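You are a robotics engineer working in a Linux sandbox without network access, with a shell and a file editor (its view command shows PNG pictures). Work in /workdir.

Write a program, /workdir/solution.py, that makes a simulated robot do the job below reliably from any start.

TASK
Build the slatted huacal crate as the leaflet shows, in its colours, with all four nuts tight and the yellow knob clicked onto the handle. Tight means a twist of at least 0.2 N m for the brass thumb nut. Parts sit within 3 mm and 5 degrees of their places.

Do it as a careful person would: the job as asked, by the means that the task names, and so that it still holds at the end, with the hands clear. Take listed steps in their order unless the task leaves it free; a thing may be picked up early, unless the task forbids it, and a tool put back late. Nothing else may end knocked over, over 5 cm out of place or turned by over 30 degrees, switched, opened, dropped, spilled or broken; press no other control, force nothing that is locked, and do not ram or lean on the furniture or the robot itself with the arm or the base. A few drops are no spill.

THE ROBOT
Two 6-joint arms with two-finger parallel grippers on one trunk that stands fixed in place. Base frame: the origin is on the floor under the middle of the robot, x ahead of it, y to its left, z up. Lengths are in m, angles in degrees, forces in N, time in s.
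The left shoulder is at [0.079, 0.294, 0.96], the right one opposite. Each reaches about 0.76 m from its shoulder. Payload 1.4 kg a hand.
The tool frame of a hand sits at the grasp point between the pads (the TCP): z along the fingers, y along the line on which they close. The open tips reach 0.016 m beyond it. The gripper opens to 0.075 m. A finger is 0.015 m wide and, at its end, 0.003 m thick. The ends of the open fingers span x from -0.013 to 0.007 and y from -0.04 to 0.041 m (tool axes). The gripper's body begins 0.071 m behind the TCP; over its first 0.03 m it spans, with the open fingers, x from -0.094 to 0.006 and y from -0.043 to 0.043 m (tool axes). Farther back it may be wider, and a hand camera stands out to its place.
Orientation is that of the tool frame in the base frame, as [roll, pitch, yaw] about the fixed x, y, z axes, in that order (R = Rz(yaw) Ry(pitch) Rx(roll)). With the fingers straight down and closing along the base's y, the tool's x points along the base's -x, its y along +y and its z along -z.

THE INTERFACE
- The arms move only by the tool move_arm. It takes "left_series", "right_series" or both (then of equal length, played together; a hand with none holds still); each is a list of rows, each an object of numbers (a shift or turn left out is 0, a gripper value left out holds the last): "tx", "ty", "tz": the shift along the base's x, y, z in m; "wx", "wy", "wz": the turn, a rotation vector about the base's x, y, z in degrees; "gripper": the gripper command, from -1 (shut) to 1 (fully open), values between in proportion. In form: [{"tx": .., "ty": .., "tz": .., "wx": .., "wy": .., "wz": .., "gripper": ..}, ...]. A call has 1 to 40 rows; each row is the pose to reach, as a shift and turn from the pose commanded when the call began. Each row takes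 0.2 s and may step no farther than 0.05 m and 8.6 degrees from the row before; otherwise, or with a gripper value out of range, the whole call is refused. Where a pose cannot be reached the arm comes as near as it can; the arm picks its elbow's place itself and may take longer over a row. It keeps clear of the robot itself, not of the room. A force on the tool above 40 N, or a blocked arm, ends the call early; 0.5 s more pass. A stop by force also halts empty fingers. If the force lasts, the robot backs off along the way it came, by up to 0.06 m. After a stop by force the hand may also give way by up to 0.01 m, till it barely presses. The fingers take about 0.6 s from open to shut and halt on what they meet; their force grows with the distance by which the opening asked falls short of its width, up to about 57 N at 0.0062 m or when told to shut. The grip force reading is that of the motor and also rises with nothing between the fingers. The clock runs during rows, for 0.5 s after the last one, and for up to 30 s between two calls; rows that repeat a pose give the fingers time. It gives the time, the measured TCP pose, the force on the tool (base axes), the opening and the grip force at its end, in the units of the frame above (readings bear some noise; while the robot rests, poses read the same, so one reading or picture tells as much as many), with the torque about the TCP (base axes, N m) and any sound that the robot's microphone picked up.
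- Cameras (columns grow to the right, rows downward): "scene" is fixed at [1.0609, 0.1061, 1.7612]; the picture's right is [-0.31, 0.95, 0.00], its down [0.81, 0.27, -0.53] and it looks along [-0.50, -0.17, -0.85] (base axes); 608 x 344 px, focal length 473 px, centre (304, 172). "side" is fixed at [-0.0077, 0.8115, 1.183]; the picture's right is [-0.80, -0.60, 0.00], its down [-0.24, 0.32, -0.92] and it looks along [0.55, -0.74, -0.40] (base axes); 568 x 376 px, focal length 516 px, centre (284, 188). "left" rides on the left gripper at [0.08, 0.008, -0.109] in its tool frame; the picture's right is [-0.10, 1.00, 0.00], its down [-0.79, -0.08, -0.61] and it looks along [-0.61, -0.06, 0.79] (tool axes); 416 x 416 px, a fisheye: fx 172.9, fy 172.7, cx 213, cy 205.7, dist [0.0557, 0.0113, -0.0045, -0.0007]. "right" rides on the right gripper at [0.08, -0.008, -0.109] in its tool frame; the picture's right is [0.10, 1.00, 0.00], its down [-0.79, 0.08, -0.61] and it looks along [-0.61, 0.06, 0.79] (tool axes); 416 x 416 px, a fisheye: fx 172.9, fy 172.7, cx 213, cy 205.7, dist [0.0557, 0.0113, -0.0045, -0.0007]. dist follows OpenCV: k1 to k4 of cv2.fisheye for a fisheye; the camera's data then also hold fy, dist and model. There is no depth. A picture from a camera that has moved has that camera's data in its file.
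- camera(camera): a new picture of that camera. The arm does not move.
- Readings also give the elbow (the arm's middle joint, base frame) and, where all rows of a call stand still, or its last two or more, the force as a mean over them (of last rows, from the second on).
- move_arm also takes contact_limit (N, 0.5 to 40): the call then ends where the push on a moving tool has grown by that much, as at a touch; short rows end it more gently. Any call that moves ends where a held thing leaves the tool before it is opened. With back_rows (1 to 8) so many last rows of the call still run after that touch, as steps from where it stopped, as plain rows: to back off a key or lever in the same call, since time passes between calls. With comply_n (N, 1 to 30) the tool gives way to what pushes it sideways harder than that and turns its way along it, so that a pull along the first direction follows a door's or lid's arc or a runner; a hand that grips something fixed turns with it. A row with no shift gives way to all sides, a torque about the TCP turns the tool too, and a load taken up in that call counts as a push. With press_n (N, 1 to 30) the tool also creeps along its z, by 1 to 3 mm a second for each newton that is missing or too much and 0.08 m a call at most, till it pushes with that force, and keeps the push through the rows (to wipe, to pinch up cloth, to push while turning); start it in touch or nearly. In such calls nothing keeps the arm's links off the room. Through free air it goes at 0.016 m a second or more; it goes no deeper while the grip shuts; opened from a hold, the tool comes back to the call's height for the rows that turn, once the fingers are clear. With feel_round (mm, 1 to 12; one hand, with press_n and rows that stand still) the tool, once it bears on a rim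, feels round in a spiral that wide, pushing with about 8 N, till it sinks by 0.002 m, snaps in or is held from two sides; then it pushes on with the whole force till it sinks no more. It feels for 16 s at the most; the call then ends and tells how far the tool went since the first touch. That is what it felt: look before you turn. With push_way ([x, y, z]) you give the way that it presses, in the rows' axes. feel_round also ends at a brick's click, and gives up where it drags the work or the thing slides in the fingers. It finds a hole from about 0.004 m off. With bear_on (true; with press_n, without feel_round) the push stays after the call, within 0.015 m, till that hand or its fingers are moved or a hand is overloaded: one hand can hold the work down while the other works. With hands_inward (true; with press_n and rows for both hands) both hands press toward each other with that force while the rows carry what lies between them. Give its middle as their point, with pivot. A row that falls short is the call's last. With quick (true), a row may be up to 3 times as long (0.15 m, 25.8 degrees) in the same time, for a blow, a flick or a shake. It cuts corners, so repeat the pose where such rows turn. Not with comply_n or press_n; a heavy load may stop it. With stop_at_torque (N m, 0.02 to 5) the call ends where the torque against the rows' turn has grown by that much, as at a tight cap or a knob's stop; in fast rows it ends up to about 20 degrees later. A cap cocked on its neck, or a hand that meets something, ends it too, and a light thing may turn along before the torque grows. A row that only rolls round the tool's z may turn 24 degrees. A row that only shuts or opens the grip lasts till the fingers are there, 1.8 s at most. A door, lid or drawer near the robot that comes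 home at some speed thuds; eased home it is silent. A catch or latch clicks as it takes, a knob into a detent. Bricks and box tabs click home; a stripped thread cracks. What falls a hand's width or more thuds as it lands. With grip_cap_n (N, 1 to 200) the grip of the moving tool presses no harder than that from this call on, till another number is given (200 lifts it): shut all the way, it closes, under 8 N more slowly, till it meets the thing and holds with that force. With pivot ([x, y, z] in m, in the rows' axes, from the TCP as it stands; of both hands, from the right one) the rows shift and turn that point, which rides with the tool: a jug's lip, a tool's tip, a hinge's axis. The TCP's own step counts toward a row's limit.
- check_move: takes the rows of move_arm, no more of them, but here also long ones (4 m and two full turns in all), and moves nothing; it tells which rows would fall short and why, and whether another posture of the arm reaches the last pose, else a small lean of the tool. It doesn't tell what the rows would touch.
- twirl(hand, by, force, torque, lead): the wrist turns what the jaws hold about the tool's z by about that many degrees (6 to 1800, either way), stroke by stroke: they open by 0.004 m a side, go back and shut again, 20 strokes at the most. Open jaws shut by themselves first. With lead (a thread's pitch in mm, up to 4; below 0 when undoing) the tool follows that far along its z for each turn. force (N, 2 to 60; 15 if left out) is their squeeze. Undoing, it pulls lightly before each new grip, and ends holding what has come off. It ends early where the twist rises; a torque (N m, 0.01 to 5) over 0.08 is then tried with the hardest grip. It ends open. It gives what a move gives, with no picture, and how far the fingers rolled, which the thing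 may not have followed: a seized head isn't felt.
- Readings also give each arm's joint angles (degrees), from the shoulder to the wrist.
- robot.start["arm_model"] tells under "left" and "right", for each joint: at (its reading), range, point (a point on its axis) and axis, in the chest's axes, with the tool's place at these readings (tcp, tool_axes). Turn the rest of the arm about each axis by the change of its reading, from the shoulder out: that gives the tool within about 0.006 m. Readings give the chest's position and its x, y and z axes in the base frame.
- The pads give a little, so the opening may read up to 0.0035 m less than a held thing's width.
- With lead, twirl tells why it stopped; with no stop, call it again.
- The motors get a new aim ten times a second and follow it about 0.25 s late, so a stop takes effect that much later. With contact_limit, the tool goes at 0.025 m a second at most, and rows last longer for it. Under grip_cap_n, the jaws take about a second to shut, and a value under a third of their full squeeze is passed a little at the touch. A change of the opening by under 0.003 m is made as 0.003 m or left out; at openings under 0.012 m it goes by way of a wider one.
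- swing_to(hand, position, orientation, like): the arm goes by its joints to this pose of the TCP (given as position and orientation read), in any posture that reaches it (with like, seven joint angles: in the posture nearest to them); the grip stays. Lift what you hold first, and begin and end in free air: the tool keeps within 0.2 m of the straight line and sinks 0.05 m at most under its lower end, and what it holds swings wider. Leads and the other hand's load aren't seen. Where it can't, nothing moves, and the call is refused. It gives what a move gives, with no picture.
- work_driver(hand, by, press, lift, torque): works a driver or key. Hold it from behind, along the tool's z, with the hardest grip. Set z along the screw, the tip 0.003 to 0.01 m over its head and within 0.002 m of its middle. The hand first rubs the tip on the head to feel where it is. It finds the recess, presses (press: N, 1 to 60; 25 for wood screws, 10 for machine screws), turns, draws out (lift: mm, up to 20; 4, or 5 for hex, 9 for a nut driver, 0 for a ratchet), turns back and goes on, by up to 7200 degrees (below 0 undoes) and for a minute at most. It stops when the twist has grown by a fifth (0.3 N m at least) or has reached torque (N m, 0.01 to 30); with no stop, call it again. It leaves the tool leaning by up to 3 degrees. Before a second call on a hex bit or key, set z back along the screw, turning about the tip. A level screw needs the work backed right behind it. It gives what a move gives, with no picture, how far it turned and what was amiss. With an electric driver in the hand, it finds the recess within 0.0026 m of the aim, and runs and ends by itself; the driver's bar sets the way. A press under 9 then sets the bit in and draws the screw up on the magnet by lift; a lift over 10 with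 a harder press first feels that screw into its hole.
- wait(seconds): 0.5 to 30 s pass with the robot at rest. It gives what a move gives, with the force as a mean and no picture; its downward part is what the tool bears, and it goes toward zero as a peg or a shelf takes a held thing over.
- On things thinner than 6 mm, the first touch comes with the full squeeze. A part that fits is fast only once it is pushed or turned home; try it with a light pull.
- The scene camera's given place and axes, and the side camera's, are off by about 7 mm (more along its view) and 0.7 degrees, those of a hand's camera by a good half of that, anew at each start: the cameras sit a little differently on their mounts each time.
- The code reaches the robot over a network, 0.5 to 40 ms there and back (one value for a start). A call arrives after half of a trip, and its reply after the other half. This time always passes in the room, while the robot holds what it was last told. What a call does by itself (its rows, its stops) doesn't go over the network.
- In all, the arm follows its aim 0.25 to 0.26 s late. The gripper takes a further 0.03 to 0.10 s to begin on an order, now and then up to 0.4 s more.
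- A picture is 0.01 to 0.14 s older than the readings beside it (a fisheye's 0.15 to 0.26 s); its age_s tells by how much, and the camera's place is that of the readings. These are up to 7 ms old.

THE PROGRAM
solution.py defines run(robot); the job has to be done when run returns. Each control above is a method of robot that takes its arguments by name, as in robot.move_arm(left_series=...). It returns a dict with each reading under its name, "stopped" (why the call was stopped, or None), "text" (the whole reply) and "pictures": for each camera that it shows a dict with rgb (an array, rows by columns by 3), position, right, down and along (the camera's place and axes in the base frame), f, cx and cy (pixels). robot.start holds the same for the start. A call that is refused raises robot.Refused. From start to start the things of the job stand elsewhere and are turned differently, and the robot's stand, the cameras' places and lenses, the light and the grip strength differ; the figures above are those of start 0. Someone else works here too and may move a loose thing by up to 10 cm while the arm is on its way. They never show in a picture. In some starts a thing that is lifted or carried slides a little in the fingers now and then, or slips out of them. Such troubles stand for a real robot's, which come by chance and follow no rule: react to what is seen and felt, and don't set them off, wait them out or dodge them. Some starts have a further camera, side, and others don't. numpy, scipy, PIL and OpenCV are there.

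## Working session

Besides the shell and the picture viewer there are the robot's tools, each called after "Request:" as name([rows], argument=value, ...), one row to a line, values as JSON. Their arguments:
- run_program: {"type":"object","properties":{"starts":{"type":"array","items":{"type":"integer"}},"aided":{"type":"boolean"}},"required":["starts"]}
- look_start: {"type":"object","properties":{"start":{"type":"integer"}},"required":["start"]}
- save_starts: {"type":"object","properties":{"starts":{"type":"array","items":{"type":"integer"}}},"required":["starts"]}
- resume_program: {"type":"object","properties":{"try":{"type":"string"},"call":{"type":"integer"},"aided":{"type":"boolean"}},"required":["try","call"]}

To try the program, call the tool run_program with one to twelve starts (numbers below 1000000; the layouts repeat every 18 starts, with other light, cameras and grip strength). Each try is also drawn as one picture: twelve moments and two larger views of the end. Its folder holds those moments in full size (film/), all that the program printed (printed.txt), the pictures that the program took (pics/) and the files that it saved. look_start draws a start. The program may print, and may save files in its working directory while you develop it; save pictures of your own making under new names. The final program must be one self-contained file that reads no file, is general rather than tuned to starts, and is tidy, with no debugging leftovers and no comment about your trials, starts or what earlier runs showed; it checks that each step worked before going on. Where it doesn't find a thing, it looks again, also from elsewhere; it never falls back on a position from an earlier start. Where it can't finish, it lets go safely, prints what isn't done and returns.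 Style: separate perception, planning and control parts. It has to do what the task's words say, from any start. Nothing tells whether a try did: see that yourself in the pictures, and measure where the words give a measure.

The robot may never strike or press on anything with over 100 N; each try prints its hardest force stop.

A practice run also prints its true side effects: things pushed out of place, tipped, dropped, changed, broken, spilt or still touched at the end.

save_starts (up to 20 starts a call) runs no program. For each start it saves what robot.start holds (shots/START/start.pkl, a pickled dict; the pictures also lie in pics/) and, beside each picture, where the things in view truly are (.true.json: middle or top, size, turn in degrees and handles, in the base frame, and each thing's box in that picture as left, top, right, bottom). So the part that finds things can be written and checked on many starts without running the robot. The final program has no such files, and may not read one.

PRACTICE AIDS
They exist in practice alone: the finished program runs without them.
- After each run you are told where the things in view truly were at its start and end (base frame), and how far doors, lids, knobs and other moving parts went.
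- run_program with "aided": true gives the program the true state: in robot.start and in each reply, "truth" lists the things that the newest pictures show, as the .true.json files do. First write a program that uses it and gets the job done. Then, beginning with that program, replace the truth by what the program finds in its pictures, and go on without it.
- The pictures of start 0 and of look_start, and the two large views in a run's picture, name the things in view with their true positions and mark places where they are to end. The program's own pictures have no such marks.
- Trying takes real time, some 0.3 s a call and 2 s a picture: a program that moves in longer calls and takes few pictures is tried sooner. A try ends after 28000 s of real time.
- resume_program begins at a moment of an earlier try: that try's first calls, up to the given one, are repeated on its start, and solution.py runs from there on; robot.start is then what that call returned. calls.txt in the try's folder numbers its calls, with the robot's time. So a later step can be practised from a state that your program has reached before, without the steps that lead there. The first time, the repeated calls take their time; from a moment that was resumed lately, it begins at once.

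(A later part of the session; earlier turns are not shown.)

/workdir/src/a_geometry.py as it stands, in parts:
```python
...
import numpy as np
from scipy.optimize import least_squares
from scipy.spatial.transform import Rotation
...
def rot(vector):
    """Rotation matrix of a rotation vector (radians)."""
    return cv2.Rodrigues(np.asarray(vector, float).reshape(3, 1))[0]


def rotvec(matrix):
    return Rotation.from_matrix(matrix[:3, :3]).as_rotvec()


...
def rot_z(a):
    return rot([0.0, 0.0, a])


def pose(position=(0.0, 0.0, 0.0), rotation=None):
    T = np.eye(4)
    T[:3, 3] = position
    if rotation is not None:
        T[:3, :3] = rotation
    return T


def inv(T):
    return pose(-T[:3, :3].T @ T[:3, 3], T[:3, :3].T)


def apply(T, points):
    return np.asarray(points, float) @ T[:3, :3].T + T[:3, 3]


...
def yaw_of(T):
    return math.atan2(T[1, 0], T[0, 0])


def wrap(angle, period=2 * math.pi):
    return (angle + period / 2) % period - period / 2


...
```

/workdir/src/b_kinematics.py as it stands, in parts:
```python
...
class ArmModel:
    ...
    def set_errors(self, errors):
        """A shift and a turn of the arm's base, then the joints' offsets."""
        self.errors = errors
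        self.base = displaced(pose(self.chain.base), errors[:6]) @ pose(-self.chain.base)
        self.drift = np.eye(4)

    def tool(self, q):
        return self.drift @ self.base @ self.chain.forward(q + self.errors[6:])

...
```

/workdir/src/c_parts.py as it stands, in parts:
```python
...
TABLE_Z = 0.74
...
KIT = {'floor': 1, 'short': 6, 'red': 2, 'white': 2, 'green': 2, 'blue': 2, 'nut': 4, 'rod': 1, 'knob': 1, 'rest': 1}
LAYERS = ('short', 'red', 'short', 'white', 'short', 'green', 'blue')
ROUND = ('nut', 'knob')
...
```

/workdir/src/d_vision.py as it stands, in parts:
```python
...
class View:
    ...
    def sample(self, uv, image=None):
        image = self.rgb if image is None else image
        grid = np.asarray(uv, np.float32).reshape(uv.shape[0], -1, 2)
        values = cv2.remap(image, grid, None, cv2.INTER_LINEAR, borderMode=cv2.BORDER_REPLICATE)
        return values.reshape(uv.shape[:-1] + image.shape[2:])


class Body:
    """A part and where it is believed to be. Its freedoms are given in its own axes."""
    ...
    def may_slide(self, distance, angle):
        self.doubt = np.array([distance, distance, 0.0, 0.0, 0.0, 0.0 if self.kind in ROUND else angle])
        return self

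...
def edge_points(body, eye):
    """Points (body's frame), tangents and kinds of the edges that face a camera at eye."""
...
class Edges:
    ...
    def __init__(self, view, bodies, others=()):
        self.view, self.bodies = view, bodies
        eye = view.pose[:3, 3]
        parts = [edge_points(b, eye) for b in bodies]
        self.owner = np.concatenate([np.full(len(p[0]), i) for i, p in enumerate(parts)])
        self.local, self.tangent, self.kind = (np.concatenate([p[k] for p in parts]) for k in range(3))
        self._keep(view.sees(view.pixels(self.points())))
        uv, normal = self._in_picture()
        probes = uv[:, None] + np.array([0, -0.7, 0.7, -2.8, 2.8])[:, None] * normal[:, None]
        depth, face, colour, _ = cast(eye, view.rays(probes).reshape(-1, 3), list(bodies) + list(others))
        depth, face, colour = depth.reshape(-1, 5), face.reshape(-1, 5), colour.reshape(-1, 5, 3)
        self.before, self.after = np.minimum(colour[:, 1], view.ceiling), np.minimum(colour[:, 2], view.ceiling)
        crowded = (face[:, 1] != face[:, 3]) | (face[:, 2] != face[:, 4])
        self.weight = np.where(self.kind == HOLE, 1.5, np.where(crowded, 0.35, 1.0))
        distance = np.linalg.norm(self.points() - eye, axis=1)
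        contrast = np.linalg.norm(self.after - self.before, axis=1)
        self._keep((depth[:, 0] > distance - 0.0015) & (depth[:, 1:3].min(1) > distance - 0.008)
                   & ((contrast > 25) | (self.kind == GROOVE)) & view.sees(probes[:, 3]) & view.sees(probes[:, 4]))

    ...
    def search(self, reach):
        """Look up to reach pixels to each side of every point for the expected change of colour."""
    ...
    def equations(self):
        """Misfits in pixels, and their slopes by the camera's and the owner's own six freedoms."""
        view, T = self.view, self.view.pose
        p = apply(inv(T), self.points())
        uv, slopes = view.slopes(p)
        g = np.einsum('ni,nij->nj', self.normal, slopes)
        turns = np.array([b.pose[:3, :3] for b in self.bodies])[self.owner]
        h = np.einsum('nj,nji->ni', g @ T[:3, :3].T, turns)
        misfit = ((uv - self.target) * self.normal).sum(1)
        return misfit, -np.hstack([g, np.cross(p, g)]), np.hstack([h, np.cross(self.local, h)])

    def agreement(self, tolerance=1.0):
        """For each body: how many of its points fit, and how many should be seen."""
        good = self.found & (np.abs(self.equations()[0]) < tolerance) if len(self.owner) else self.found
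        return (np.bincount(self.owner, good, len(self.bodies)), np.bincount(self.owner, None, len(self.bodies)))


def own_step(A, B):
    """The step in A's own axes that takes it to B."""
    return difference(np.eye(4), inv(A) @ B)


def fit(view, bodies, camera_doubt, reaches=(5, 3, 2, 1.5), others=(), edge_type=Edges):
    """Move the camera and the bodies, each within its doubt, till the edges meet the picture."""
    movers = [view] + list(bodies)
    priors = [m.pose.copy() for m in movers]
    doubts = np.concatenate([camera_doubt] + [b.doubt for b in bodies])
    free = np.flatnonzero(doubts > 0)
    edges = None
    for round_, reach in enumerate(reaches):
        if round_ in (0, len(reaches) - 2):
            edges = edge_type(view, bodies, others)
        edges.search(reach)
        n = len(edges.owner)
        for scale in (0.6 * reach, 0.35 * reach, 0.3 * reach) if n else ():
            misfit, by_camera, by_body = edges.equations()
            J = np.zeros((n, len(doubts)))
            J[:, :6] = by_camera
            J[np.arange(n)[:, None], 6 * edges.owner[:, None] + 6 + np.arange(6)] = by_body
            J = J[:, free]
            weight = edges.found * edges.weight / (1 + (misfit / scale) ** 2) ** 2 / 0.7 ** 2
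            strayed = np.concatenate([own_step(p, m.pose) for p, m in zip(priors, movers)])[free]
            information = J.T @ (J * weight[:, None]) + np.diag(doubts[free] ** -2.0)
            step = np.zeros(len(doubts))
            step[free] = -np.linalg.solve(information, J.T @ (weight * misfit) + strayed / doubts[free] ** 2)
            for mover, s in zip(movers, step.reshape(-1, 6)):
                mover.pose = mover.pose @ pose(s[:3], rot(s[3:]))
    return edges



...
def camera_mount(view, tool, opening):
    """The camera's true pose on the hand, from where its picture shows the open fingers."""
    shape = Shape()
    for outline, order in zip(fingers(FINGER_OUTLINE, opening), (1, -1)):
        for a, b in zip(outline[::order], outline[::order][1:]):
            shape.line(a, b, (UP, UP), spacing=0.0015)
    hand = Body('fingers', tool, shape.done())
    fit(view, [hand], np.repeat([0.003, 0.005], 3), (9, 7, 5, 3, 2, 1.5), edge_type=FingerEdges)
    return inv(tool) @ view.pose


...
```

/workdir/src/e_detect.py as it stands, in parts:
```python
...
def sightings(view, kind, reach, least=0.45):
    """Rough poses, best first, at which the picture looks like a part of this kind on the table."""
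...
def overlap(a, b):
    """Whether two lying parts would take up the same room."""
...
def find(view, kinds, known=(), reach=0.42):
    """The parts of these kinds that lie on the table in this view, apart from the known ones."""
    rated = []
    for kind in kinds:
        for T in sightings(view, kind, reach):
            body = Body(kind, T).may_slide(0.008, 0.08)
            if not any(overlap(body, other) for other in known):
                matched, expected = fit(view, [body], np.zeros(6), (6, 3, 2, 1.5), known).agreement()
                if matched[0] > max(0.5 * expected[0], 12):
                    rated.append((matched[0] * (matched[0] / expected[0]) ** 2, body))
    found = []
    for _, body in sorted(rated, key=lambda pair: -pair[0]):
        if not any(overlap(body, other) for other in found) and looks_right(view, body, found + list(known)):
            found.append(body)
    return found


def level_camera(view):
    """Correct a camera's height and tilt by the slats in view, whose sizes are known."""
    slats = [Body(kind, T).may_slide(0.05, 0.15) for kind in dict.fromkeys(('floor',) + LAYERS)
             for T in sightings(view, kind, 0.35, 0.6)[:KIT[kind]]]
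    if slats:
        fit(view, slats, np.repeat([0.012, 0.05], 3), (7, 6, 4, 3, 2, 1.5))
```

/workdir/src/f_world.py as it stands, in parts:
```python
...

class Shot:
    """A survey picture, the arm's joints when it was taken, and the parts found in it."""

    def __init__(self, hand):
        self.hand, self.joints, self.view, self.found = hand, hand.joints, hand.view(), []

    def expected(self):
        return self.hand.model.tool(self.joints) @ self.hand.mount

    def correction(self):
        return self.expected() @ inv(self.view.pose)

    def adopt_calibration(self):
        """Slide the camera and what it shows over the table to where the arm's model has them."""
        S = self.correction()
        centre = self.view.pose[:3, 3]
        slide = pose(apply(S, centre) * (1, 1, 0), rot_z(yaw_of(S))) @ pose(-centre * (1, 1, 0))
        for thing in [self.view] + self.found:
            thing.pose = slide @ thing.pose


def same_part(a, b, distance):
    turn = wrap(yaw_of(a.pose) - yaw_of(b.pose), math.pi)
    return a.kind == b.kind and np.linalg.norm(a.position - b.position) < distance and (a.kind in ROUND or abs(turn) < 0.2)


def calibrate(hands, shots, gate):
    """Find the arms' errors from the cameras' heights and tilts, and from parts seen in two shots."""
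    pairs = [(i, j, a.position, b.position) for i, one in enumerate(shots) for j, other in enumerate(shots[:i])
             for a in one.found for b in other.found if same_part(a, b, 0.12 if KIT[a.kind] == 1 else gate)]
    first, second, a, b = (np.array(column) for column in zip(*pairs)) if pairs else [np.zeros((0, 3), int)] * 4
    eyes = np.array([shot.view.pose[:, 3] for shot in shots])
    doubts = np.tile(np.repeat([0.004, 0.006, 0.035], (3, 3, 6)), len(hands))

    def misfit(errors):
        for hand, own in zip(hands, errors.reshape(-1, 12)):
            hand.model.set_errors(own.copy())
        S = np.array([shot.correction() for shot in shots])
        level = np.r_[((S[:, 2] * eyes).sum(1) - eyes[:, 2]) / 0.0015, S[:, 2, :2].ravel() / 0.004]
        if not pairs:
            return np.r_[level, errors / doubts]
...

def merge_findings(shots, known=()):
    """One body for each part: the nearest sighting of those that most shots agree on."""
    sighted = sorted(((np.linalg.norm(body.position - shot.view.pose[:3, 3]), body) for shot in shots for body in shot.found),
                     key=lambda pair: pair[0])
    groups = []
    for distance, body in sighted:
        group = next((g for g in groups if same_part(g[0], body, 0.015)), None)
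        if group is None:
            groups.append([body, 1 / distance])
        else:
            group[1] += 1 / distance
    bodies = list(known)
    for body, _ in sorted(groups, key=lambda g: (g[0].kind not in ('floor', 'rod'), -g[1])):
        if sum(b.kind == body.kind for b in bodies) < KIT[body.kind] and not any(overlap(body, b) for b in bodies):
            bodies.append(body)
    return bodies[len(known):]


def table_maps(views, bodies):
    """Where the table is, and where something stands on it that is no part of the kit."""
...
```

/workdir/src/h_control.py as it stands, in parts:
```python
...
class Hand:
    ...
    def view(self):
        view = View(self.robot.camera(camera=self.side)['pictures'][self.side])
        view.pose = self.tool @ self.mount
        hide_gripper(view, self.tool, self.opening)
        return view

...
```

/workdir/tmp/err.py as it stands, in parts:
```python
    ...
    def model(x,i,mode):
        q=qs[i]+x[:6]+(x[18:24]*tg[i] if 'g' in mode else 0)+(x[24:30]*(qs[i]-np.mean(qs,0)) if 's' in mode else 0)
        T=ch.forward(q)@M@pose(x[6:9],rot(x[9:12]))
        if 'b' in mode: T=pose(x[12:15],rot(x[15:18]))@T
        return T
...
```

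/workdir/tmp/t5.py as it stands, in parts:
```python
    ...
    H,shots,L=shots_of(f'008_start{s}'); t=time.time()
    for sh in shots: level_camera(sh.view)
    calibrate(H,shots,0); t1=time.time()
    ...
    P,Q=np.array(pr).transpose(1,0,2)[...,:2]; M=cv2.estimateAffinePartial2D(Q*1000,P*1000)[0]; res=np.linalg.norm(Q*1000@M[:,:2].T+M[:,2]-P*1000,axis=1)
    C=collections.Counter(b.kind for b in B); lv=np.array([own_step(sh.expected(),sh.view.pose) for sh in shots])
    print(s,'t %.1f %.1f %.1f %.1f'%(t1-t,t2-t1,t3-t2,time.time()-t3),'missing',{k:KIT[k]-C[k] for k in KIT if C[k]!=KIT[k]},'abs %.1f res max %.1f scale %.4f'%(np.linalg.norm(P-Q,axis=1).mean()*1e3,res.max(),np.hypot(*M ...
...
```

```bash
cd /workdir && python - <<'EOF'
p='/workdir/src/d_vision.py'; s=open(p).read()
a=s.index('def fit(view'); b=s.index('# -----',a)
s=s[:a]+'''def fit_views(views, shown, camera_spread, reaches, others=(), edge_type=Edges):
    """Move the cameras (within their covariance) and the bodies (within their doubts) till the edges meet the pictures."""
    bodies = list(dict.fromkeys(body for group in shown for body in group))
    movers = list(views) + bodies
    priors = [m.pose.copy() for m in movers]
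    spread = block_diag(camera_spread, *(np.diag(b.doubt ** 2) for b in bodies))
    free = np.flatnonzero(np.diag(spread) > 0)
    stiffness = np.linalg.inv(spread[np.ix_(free, free)])
    for round_, reach in enumerate(reaches):
        if round_ in (0, len(reaches) - 2):
            edges = [edge_type(view, group, others) for view, group in zip(views, shown)]
        for e in edges:
            e.search(reach)
        for scale in (0.6 * reach, 0.35 * reach, 0.3 * reach):
            information, pull = np.zeros_like(spread), np.zeros(len(spread))
            for k, e in enumerate(edges):
                misfit, slopes = e.equations()
                weight = e.found * e.weight / (1 + (misfit / scale) ** 2) ** 2 / 0.7 ** 2
                for i, body in enumerate(e.bodies):
                    own = e.owner == i
                    at = (6 * np.array([[k], [movers.index(body)]]) + np.arange(6)).ravel()
                    information[np.ix_(at, at)] += slopes[own].T @ (slopes[own] * weight[own, None])
                    pull[at] += slopes[own].T @ (weight * misfit)[own]
            strayed = np.concatenate([own_step(p, m.pose) for p, m in zip(priors, movers)])[free]
            step = np.zeros(len(spread))
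            step[free] = -np.linalg.solve(information[np.ix_(free, free)] + stiffness, pull[free] + stiffness @ strayed)
            for mover, s in zip(movers, step.reshape(-1, 6)):
                mover.pose = mover.pose @ pose(s[:3], rot(s[3:]))
    return edges


def fit(view, bodies, camera_doubt=(0, 0), reaches=(5, 3, 2, 1.5), others=(), edge_type=Edges):
    """The same for one view, whose camera is in doubt by a distance and an angle."""
    return fit_views([view], [bodies], np.diag(np.repeat(camera_doubt, 3) ** 2.0), reaches, others, edge_type)[0]


'''+s[b:]
s=s.replace('''        return misfit, -np.hstack([g, np.cross(p, g)]), np.hstack([h, np.cross(self.local, h)])''','''        return misfit, np.hstack([-g, np.cross(g, p), h, np.cross(self.local, h)])''')
s=s.replace('np.repeat([0.003, 0.005], 3)','(0.003, 0.005)')
s=s.replace('''        good = self.found & (np.abs(self.equations()[0]) < tolerance) if len(self.owner) else self.found
''','''        good = self.found & (np.abs(self.equations()[0]) < tolerance)
''')
s=s.replace('''        image = self.rgb if image is None else image
''','''        image = self.rgb if image is None else image
        if not uv.size:
            return np.zeros(uv.shape[:-1] + image.shape[2:], np.float32)
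''')
open(p,'w').write(s)
p='/workdir/src/a_geometry.py'; s=open(p).read()
s=s.replace('from scipy.optimize','from scipy.linalg import block_diag\nfrom scipy.optimize')
s=s.replace('''    return Rotation.from_matrix(matrix[:3, :3]).as_rotvec()''','''    R = matrix[:3, :3]
    axis = np.array([R[2, 1] - R[1, 2], R[0, 2] - R[2, 0], R[1, 0] - R[0, 1]]) / 2
    sine, cosine = math.sqrt(axis @ axis), (R.trace() - 1) / 2
    return axis * math.atan2(sine, cosine) / (sine + 1e-15) if cosine > -0.9 else Rotation.from_matrix(R).as_rotvec()''')
open(p,'w').write(s)
p='/workdir/src/e_detect.py'; s=open(p).read()
s=s.replace("fit(view, [body], np.zeros(6), (6, 3, 2, 1.5), known)","fit(view, [body], reaches=(6, 3, 2, 1.5), others=known)")
a=s.index('def level_camera')
s=s[:a]+'''def rough_slats(view):
    """The floor and the slats that a view clearly shows, free to follow its camera over the table."""
    found = []
    for kind in dict.fromkeys(('floor',) + LAYERS):
        for T in sightings(view, kind, 0.35, 0.6)[:KIT[kind]]:
            body = Body(kind, T).may_slide(0.05, 0.15)
            if not any(overlap(body, other) for other in found):
                found.append(body)
    return found
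'''
open(p,'w').write(s)
p='/workdir/src/f_world.py'; s=open(p).read()
a=s.index('class Shot'); b=s.index('def merge_findings')
s=s[:a]+'''class Shot:
    """A survey picture, the arm's joints when it was taken, and the parts found in it."""

    def __init__(self, hand):
        self.hand, self.joints, self.view, self.found = hand, hand.joints, hand.view(), []


class Calibration:
    """The errors of both arms, found from survey shots."""

    DOUBT = np.repeat([0.004, 0.006, 0.035], (3, 3, 6))
    PLAY = np.repeat([0.0007, 0.002], 3)

    def __init__(self, hands, shots):
        self.hands, self.shots = hands, shots
        self.doubt, self.play = np.tile(self.DOUBT, len(hands)), np.tile(self.PLAY, len(shots))
        self.errors = np.concatenate([hand.model.errors for hand in hands])

    def cameras(self, errors):
        for hand, own in zip(self.hands, errors.reshape(len(self.hands), -1)):
            hand.model.set_errors(own.copy())
        return [shot.hand.model.tool(shot.joints) @ shot.hand.mount for shot in self.shots]

    def _solve(self, misfit):
        self.errors = least_squares(lambda e: np.r_[misfit(self.cameras(e)), e / self.doubt], self.errors,
                                    loss='soft_l1', x_scale=self.doubt, ftol=1e-3, max_nfev=20).x
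        for shot, T in zip(self.shots, self.cameras(self.errors)):
            shot.view.pose = T

    def by_edges(self, shown, reaches):
        """From the edges of the given bodies in each shot."""
        def steps(starts, ends):
            return np.concatenate([own_step(A, B) for A, B in zip(starts, ends)])

        views = [shot.view for shot in self.shots]
        before = self.cameras(self.errors)
        moves = np.array([steps(before, self.cameras(self.errors + change)) for change in np.diag(self.doubt)])
        fit_views(views, shown, moves.T @ moves + np.diag(self.play ** 2), reaches)
        self._solve(lambda cameras: steps(cameras, [view.pose for view in views]) / self.play)

    def by_pairs(self, gate):
        """From the places of parts that were found in two shots."""
        shots = self.shots
        pairs = [(i, j, a, b) for i, one in enumerate(shots) for j, other in enumerate(shots[:i])
                 for a in one.found for b in other.found if same_part(a, b, 0.12 if KIT[a.kind] == 1 else gate)]
        sighted = [(i, body) for i, shot in enumerate(shots) for body in shot.found]
        taken_by, bodies = [i for i, _ in sighted], [body for _, body in sighted]
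        first, second = ([bodies.index(pair[k]) for pair in pairs] for k in (2, 3))
        before = np.array([shot.view.pose for shot in shots])
        rays = np.array([apply(inv(before[i]), body.position) for i, body in sighted])

        def places(cameras):
            T = np.array(cameras)[taken_by]
            d = np.einsum('nij,nj->ni', T[:, :3, :3], rays)
            return T[:, :3, 3] + d * (TABLE_Z - T[:, 2, 3:]) / d[:, 2:]

        def misfit(cameras):
            p = places(cameras)
            return np.r_[(p[first] - p[second])[:, :2].ravel() / 0.003, (np.array(cameras) - before)[:, 2].ravel() / 0.01]

        self._solve(misfit)
        for (i, body), place in zip(sighted, places([shot.view.pose for shot in shots])):
            body.pose = pose(place, rot_z(yaw_of(shots[i].view.pose @ inv(before[i]) @ body.pose)))


def same_part(a, b, distance):
    turn = wrap(yaw_of(a.pose) - yaw_of(b.pose), math.pi)
    return a.kind == b.kind and np.linalg.norm(a.position - b.position) < distance and (a.kind in ROUND or abs(turn) < 0.2)


'''+s[b:]
open(p,'w').write(s)
p='/workdir/src/d_vision.py'; s=open(p).read()
s=s.replace('''        parts = [edge_points(b, eye) for b in bodies]
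''','''        parts = [edge_points(b, eye) for b in bodies]
''')
open(p,'w').write(s)
p='/workdir/tmp/t5.py'; s=open(p).read()
a=s.index('    for sh in shots: level'); b=s.index('    Tb=')
s=s[:a]+'''    R=[rough_slats(sh.view) for sh in shots]; C=Calibration(H,[sh for sh,r in zip(shots,R) if r]); C.by_edges([r for r in R if r],(7,6,4,3,2,1.5)); t1=time.time(); e1=C.errors.copy()
    C=Calibration(H,shots)
    for sh,T in zip(shots,C.cameras(C.errors)): sh.view.pose=T; sh.found=find(sh.view,KIT)
    t2=time.time()
    for g in (0,.02,.01): C.by_pairs(g)
    e2=C.errors.copy(); t3=time.time(); B=merge_findings(shots)
    C.by_edges([[b.may_slide(.01,.05) for b in B if np.linalg.norm(b.position-sh.view.pose[:3,3])<.5] for sh in shots],(6,4,3,2,1.5))
    print('   dq',np.degrees(C.errors.reshape(2,12)[:,6:]).ravel().round(1),'e1',np.degrees((e1-C.errors).reshape(2,12)[:,6:]).ravel().round(1),'e2 max',np.abs(np.degrees((e2-C.errors).reshape(2,12)[:,6:])).max().round(1))
    lv=[]
    for sh in shots:
        P0=sh.view.pose.copy(); fit(sh.view,[b.may_slide(0,0) for b in B],(.003,.01)); lv.append(own_step(P0,sh.view.pose))
    lv=np.array(lv)
    table,other=table_maps([sh.view for sh in shots],B)
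'''+s[b:].replace("; lv=np.array([own_step(sh.expected(),sh.view.pose) for sh in shots])","")
open(p,'w').write(s)
EOF
python tmp/t5.py 0 1 4 6 9 11 14 15
```

```text
   dq [ 0.6  2.3  0.1  3.1  0.7  1.   0.9  1.4  0.2  1.3  1.2 -1.4] e1 [-0.6 -1.6  0.  -0.9 -0.2 -1.1 -0.2  1.  -1.7  0.   0.3  0.7] e2 max 2.0
0 t 3.2 7.7 0.7 2.4 missing {} abs 5.7 res max 0.9 scale 0.9982 level mm 2.2 deg 0.71 seen {'rod': 6, 'floor': 5, 'short': 3, 'nut': 3, 'knob': 4, 'rest': 4, 'blue': 3} false ['rod', 'white', 'short']
   dq [ 1.4  1.2  0.7  1.7  0.6  2.2  1.8  0.3  0.6 -2.2  1.6  2.9] e1 [-0.6  0.2 -0.7  0.  -0.  -0.1 -0.2  1.  -1.7  0.7 -0.1 -0.1] e2 max 1.1
1 t 3.2 5.1 0.6 2.0 missing {} abs 11.4 res max 2.1 scale 0.9989 level mm 1.3 deg 0.36 seen {'floor': 6, 'rod': 5, 'nut': 3, 'short': 2, 'knob': 4, 'rest': 4, 'blue': 2} false ['short', 'short', 'short', 'short', 'short']
   dq [-0.4  1.   0.8  1.8 -0.8  2.6  0.2  0.3  1.5  3.1  1.7  0.2] e1 [ 0.8  1.3 -2.2  0.5 -0.1 -0.   0.9  1.6 -1.9  0.  -0.   0.2] e2 max 2.0
4 t 2.1 6.6 0.6 2.2 missing {} abs 11.7 res max 1.2 scale 0.9989 level mm 1.4 deg 0.49 seen {'rod': 6, 'floor': 5, 'short': 2, 'nut': 4, 'rest': 4, 'blue': 3, 'knob': 3} false ['white', 'green', 'white', 'short']
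   dq [-0.7  0.6  0.7  1.5 -2.6 -1.6  0.5  0.6  1.3  1.3  1.6 -4.7] e1 [-0.7  1.1 -1.8  0.4  0.   0.2 -0.8  0.3 -1.2  0.3  0.1  0.5] e2 max 1.1
6 t 2.0 5.6 0.7 2.2 missing {} abs 8.4 res max 1.3 scale 0.9988 level mm 1.6 deg 0.36 seen {'rod': 4, 'floor': 3, 'knob': 6, 'nut': 2, 'short': 2, 'blue': 3, 'rest': 3} false ['white', 'floor', 'short', 'short', 'short', 'short', 'short']
   dq [-0.2  0.7  0.4  1.1 -1.8  1.1  0.1  1.   0.4 -0.3 -0.5  0.8] e1 [-0.5  1.3 -1.7  0.5  0.  -0.1 -0.3  0.8 -1.7  0.3 -0.1 -0.3] e2 max 1.3
9 t 2.2 6.2 0.6 2.5 missing {} abs 4.4 res max 1.0 scale 0.9986 level mm 2.2 deg 0.68 seen {'floor': 4, 'rod': 3, 'short': 4, 'nut': 3, 'rest': 4, 'blue': 2, 'knob': 3} false ['white', 'rod', 'short', 'short', 'rod']
   dq [-1.2  0.6  0.2 -1.  -1.8 -2.  -0.9  1.   0.4  1.5 -0.3 -0.8] e1 [ 0.1  0.9 -1.7  0.7  0.1  0.   0.8  0.4 -1.5  0.3  0.2  0.5] e2 max 1.5
11 t 2.0 5.3 0.5 2.1 missing {} abs 8.3 res max 0.9 scale 0.9979 level mm 1.9 deg 0.35 seen {'floor': 5, 'rod': 4, 'blue': 4, 'short': 4, 'knob': 4, 'nut': 2, 'rest': 2} false ['white', 'short', 'short', 'short', 'short', 'short', 'short']
   dq [ 1.5  0.9  0.3 -2.7 -0.4 -1.4  1.3  0.4 -0.7 -5.4 -0.2  2.1] e1 [-1.8 -0.7 -1.1  1.3  0.3  0.9 -1.3 -0.1 -0.6  0.7 -0.4 -0.5] e2 max 2.0
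14 t 2.5 5.1 0.7 1.8 missing {} abs 29.8 res max 0.7 scale 0.9985 level mm 1.6 deg 0.37 seen {'floor': 5, 'rod': 4, 'nut': 3, 'short': 2, 'blue': 2, 'rest': 3, 'knob': 3} false ['short', 'red', 'rest', 'red', 'short', 'short']
   dq [-1.4  0.8  0.6 -0.7 -3.5  2.  -1.3  1.1  0.9  0.2 -1.2 -2.2] e1 [ 0.5  0.6 -1.3  0.1 -0.  -0.4 -0.1  0.6 -1.5  0.5  0.  -0.1] e2 max 1.2
15 t 2.0 5.0 0.6 1.9 missing {} abs 4.5 res max 0.9 scale 1.0008 level mm 1.9 deg 0.45 seen {'rod': 5, 'floor': 4, 'short': 3, 'knob': 4, 'nut': 2, 'blue': 3, 'rest': 3} false ['white', 'short', 'white', 'rod', 'short', 'green', 'short', 'short', 'short', 'short', 'short', 'rod']
```

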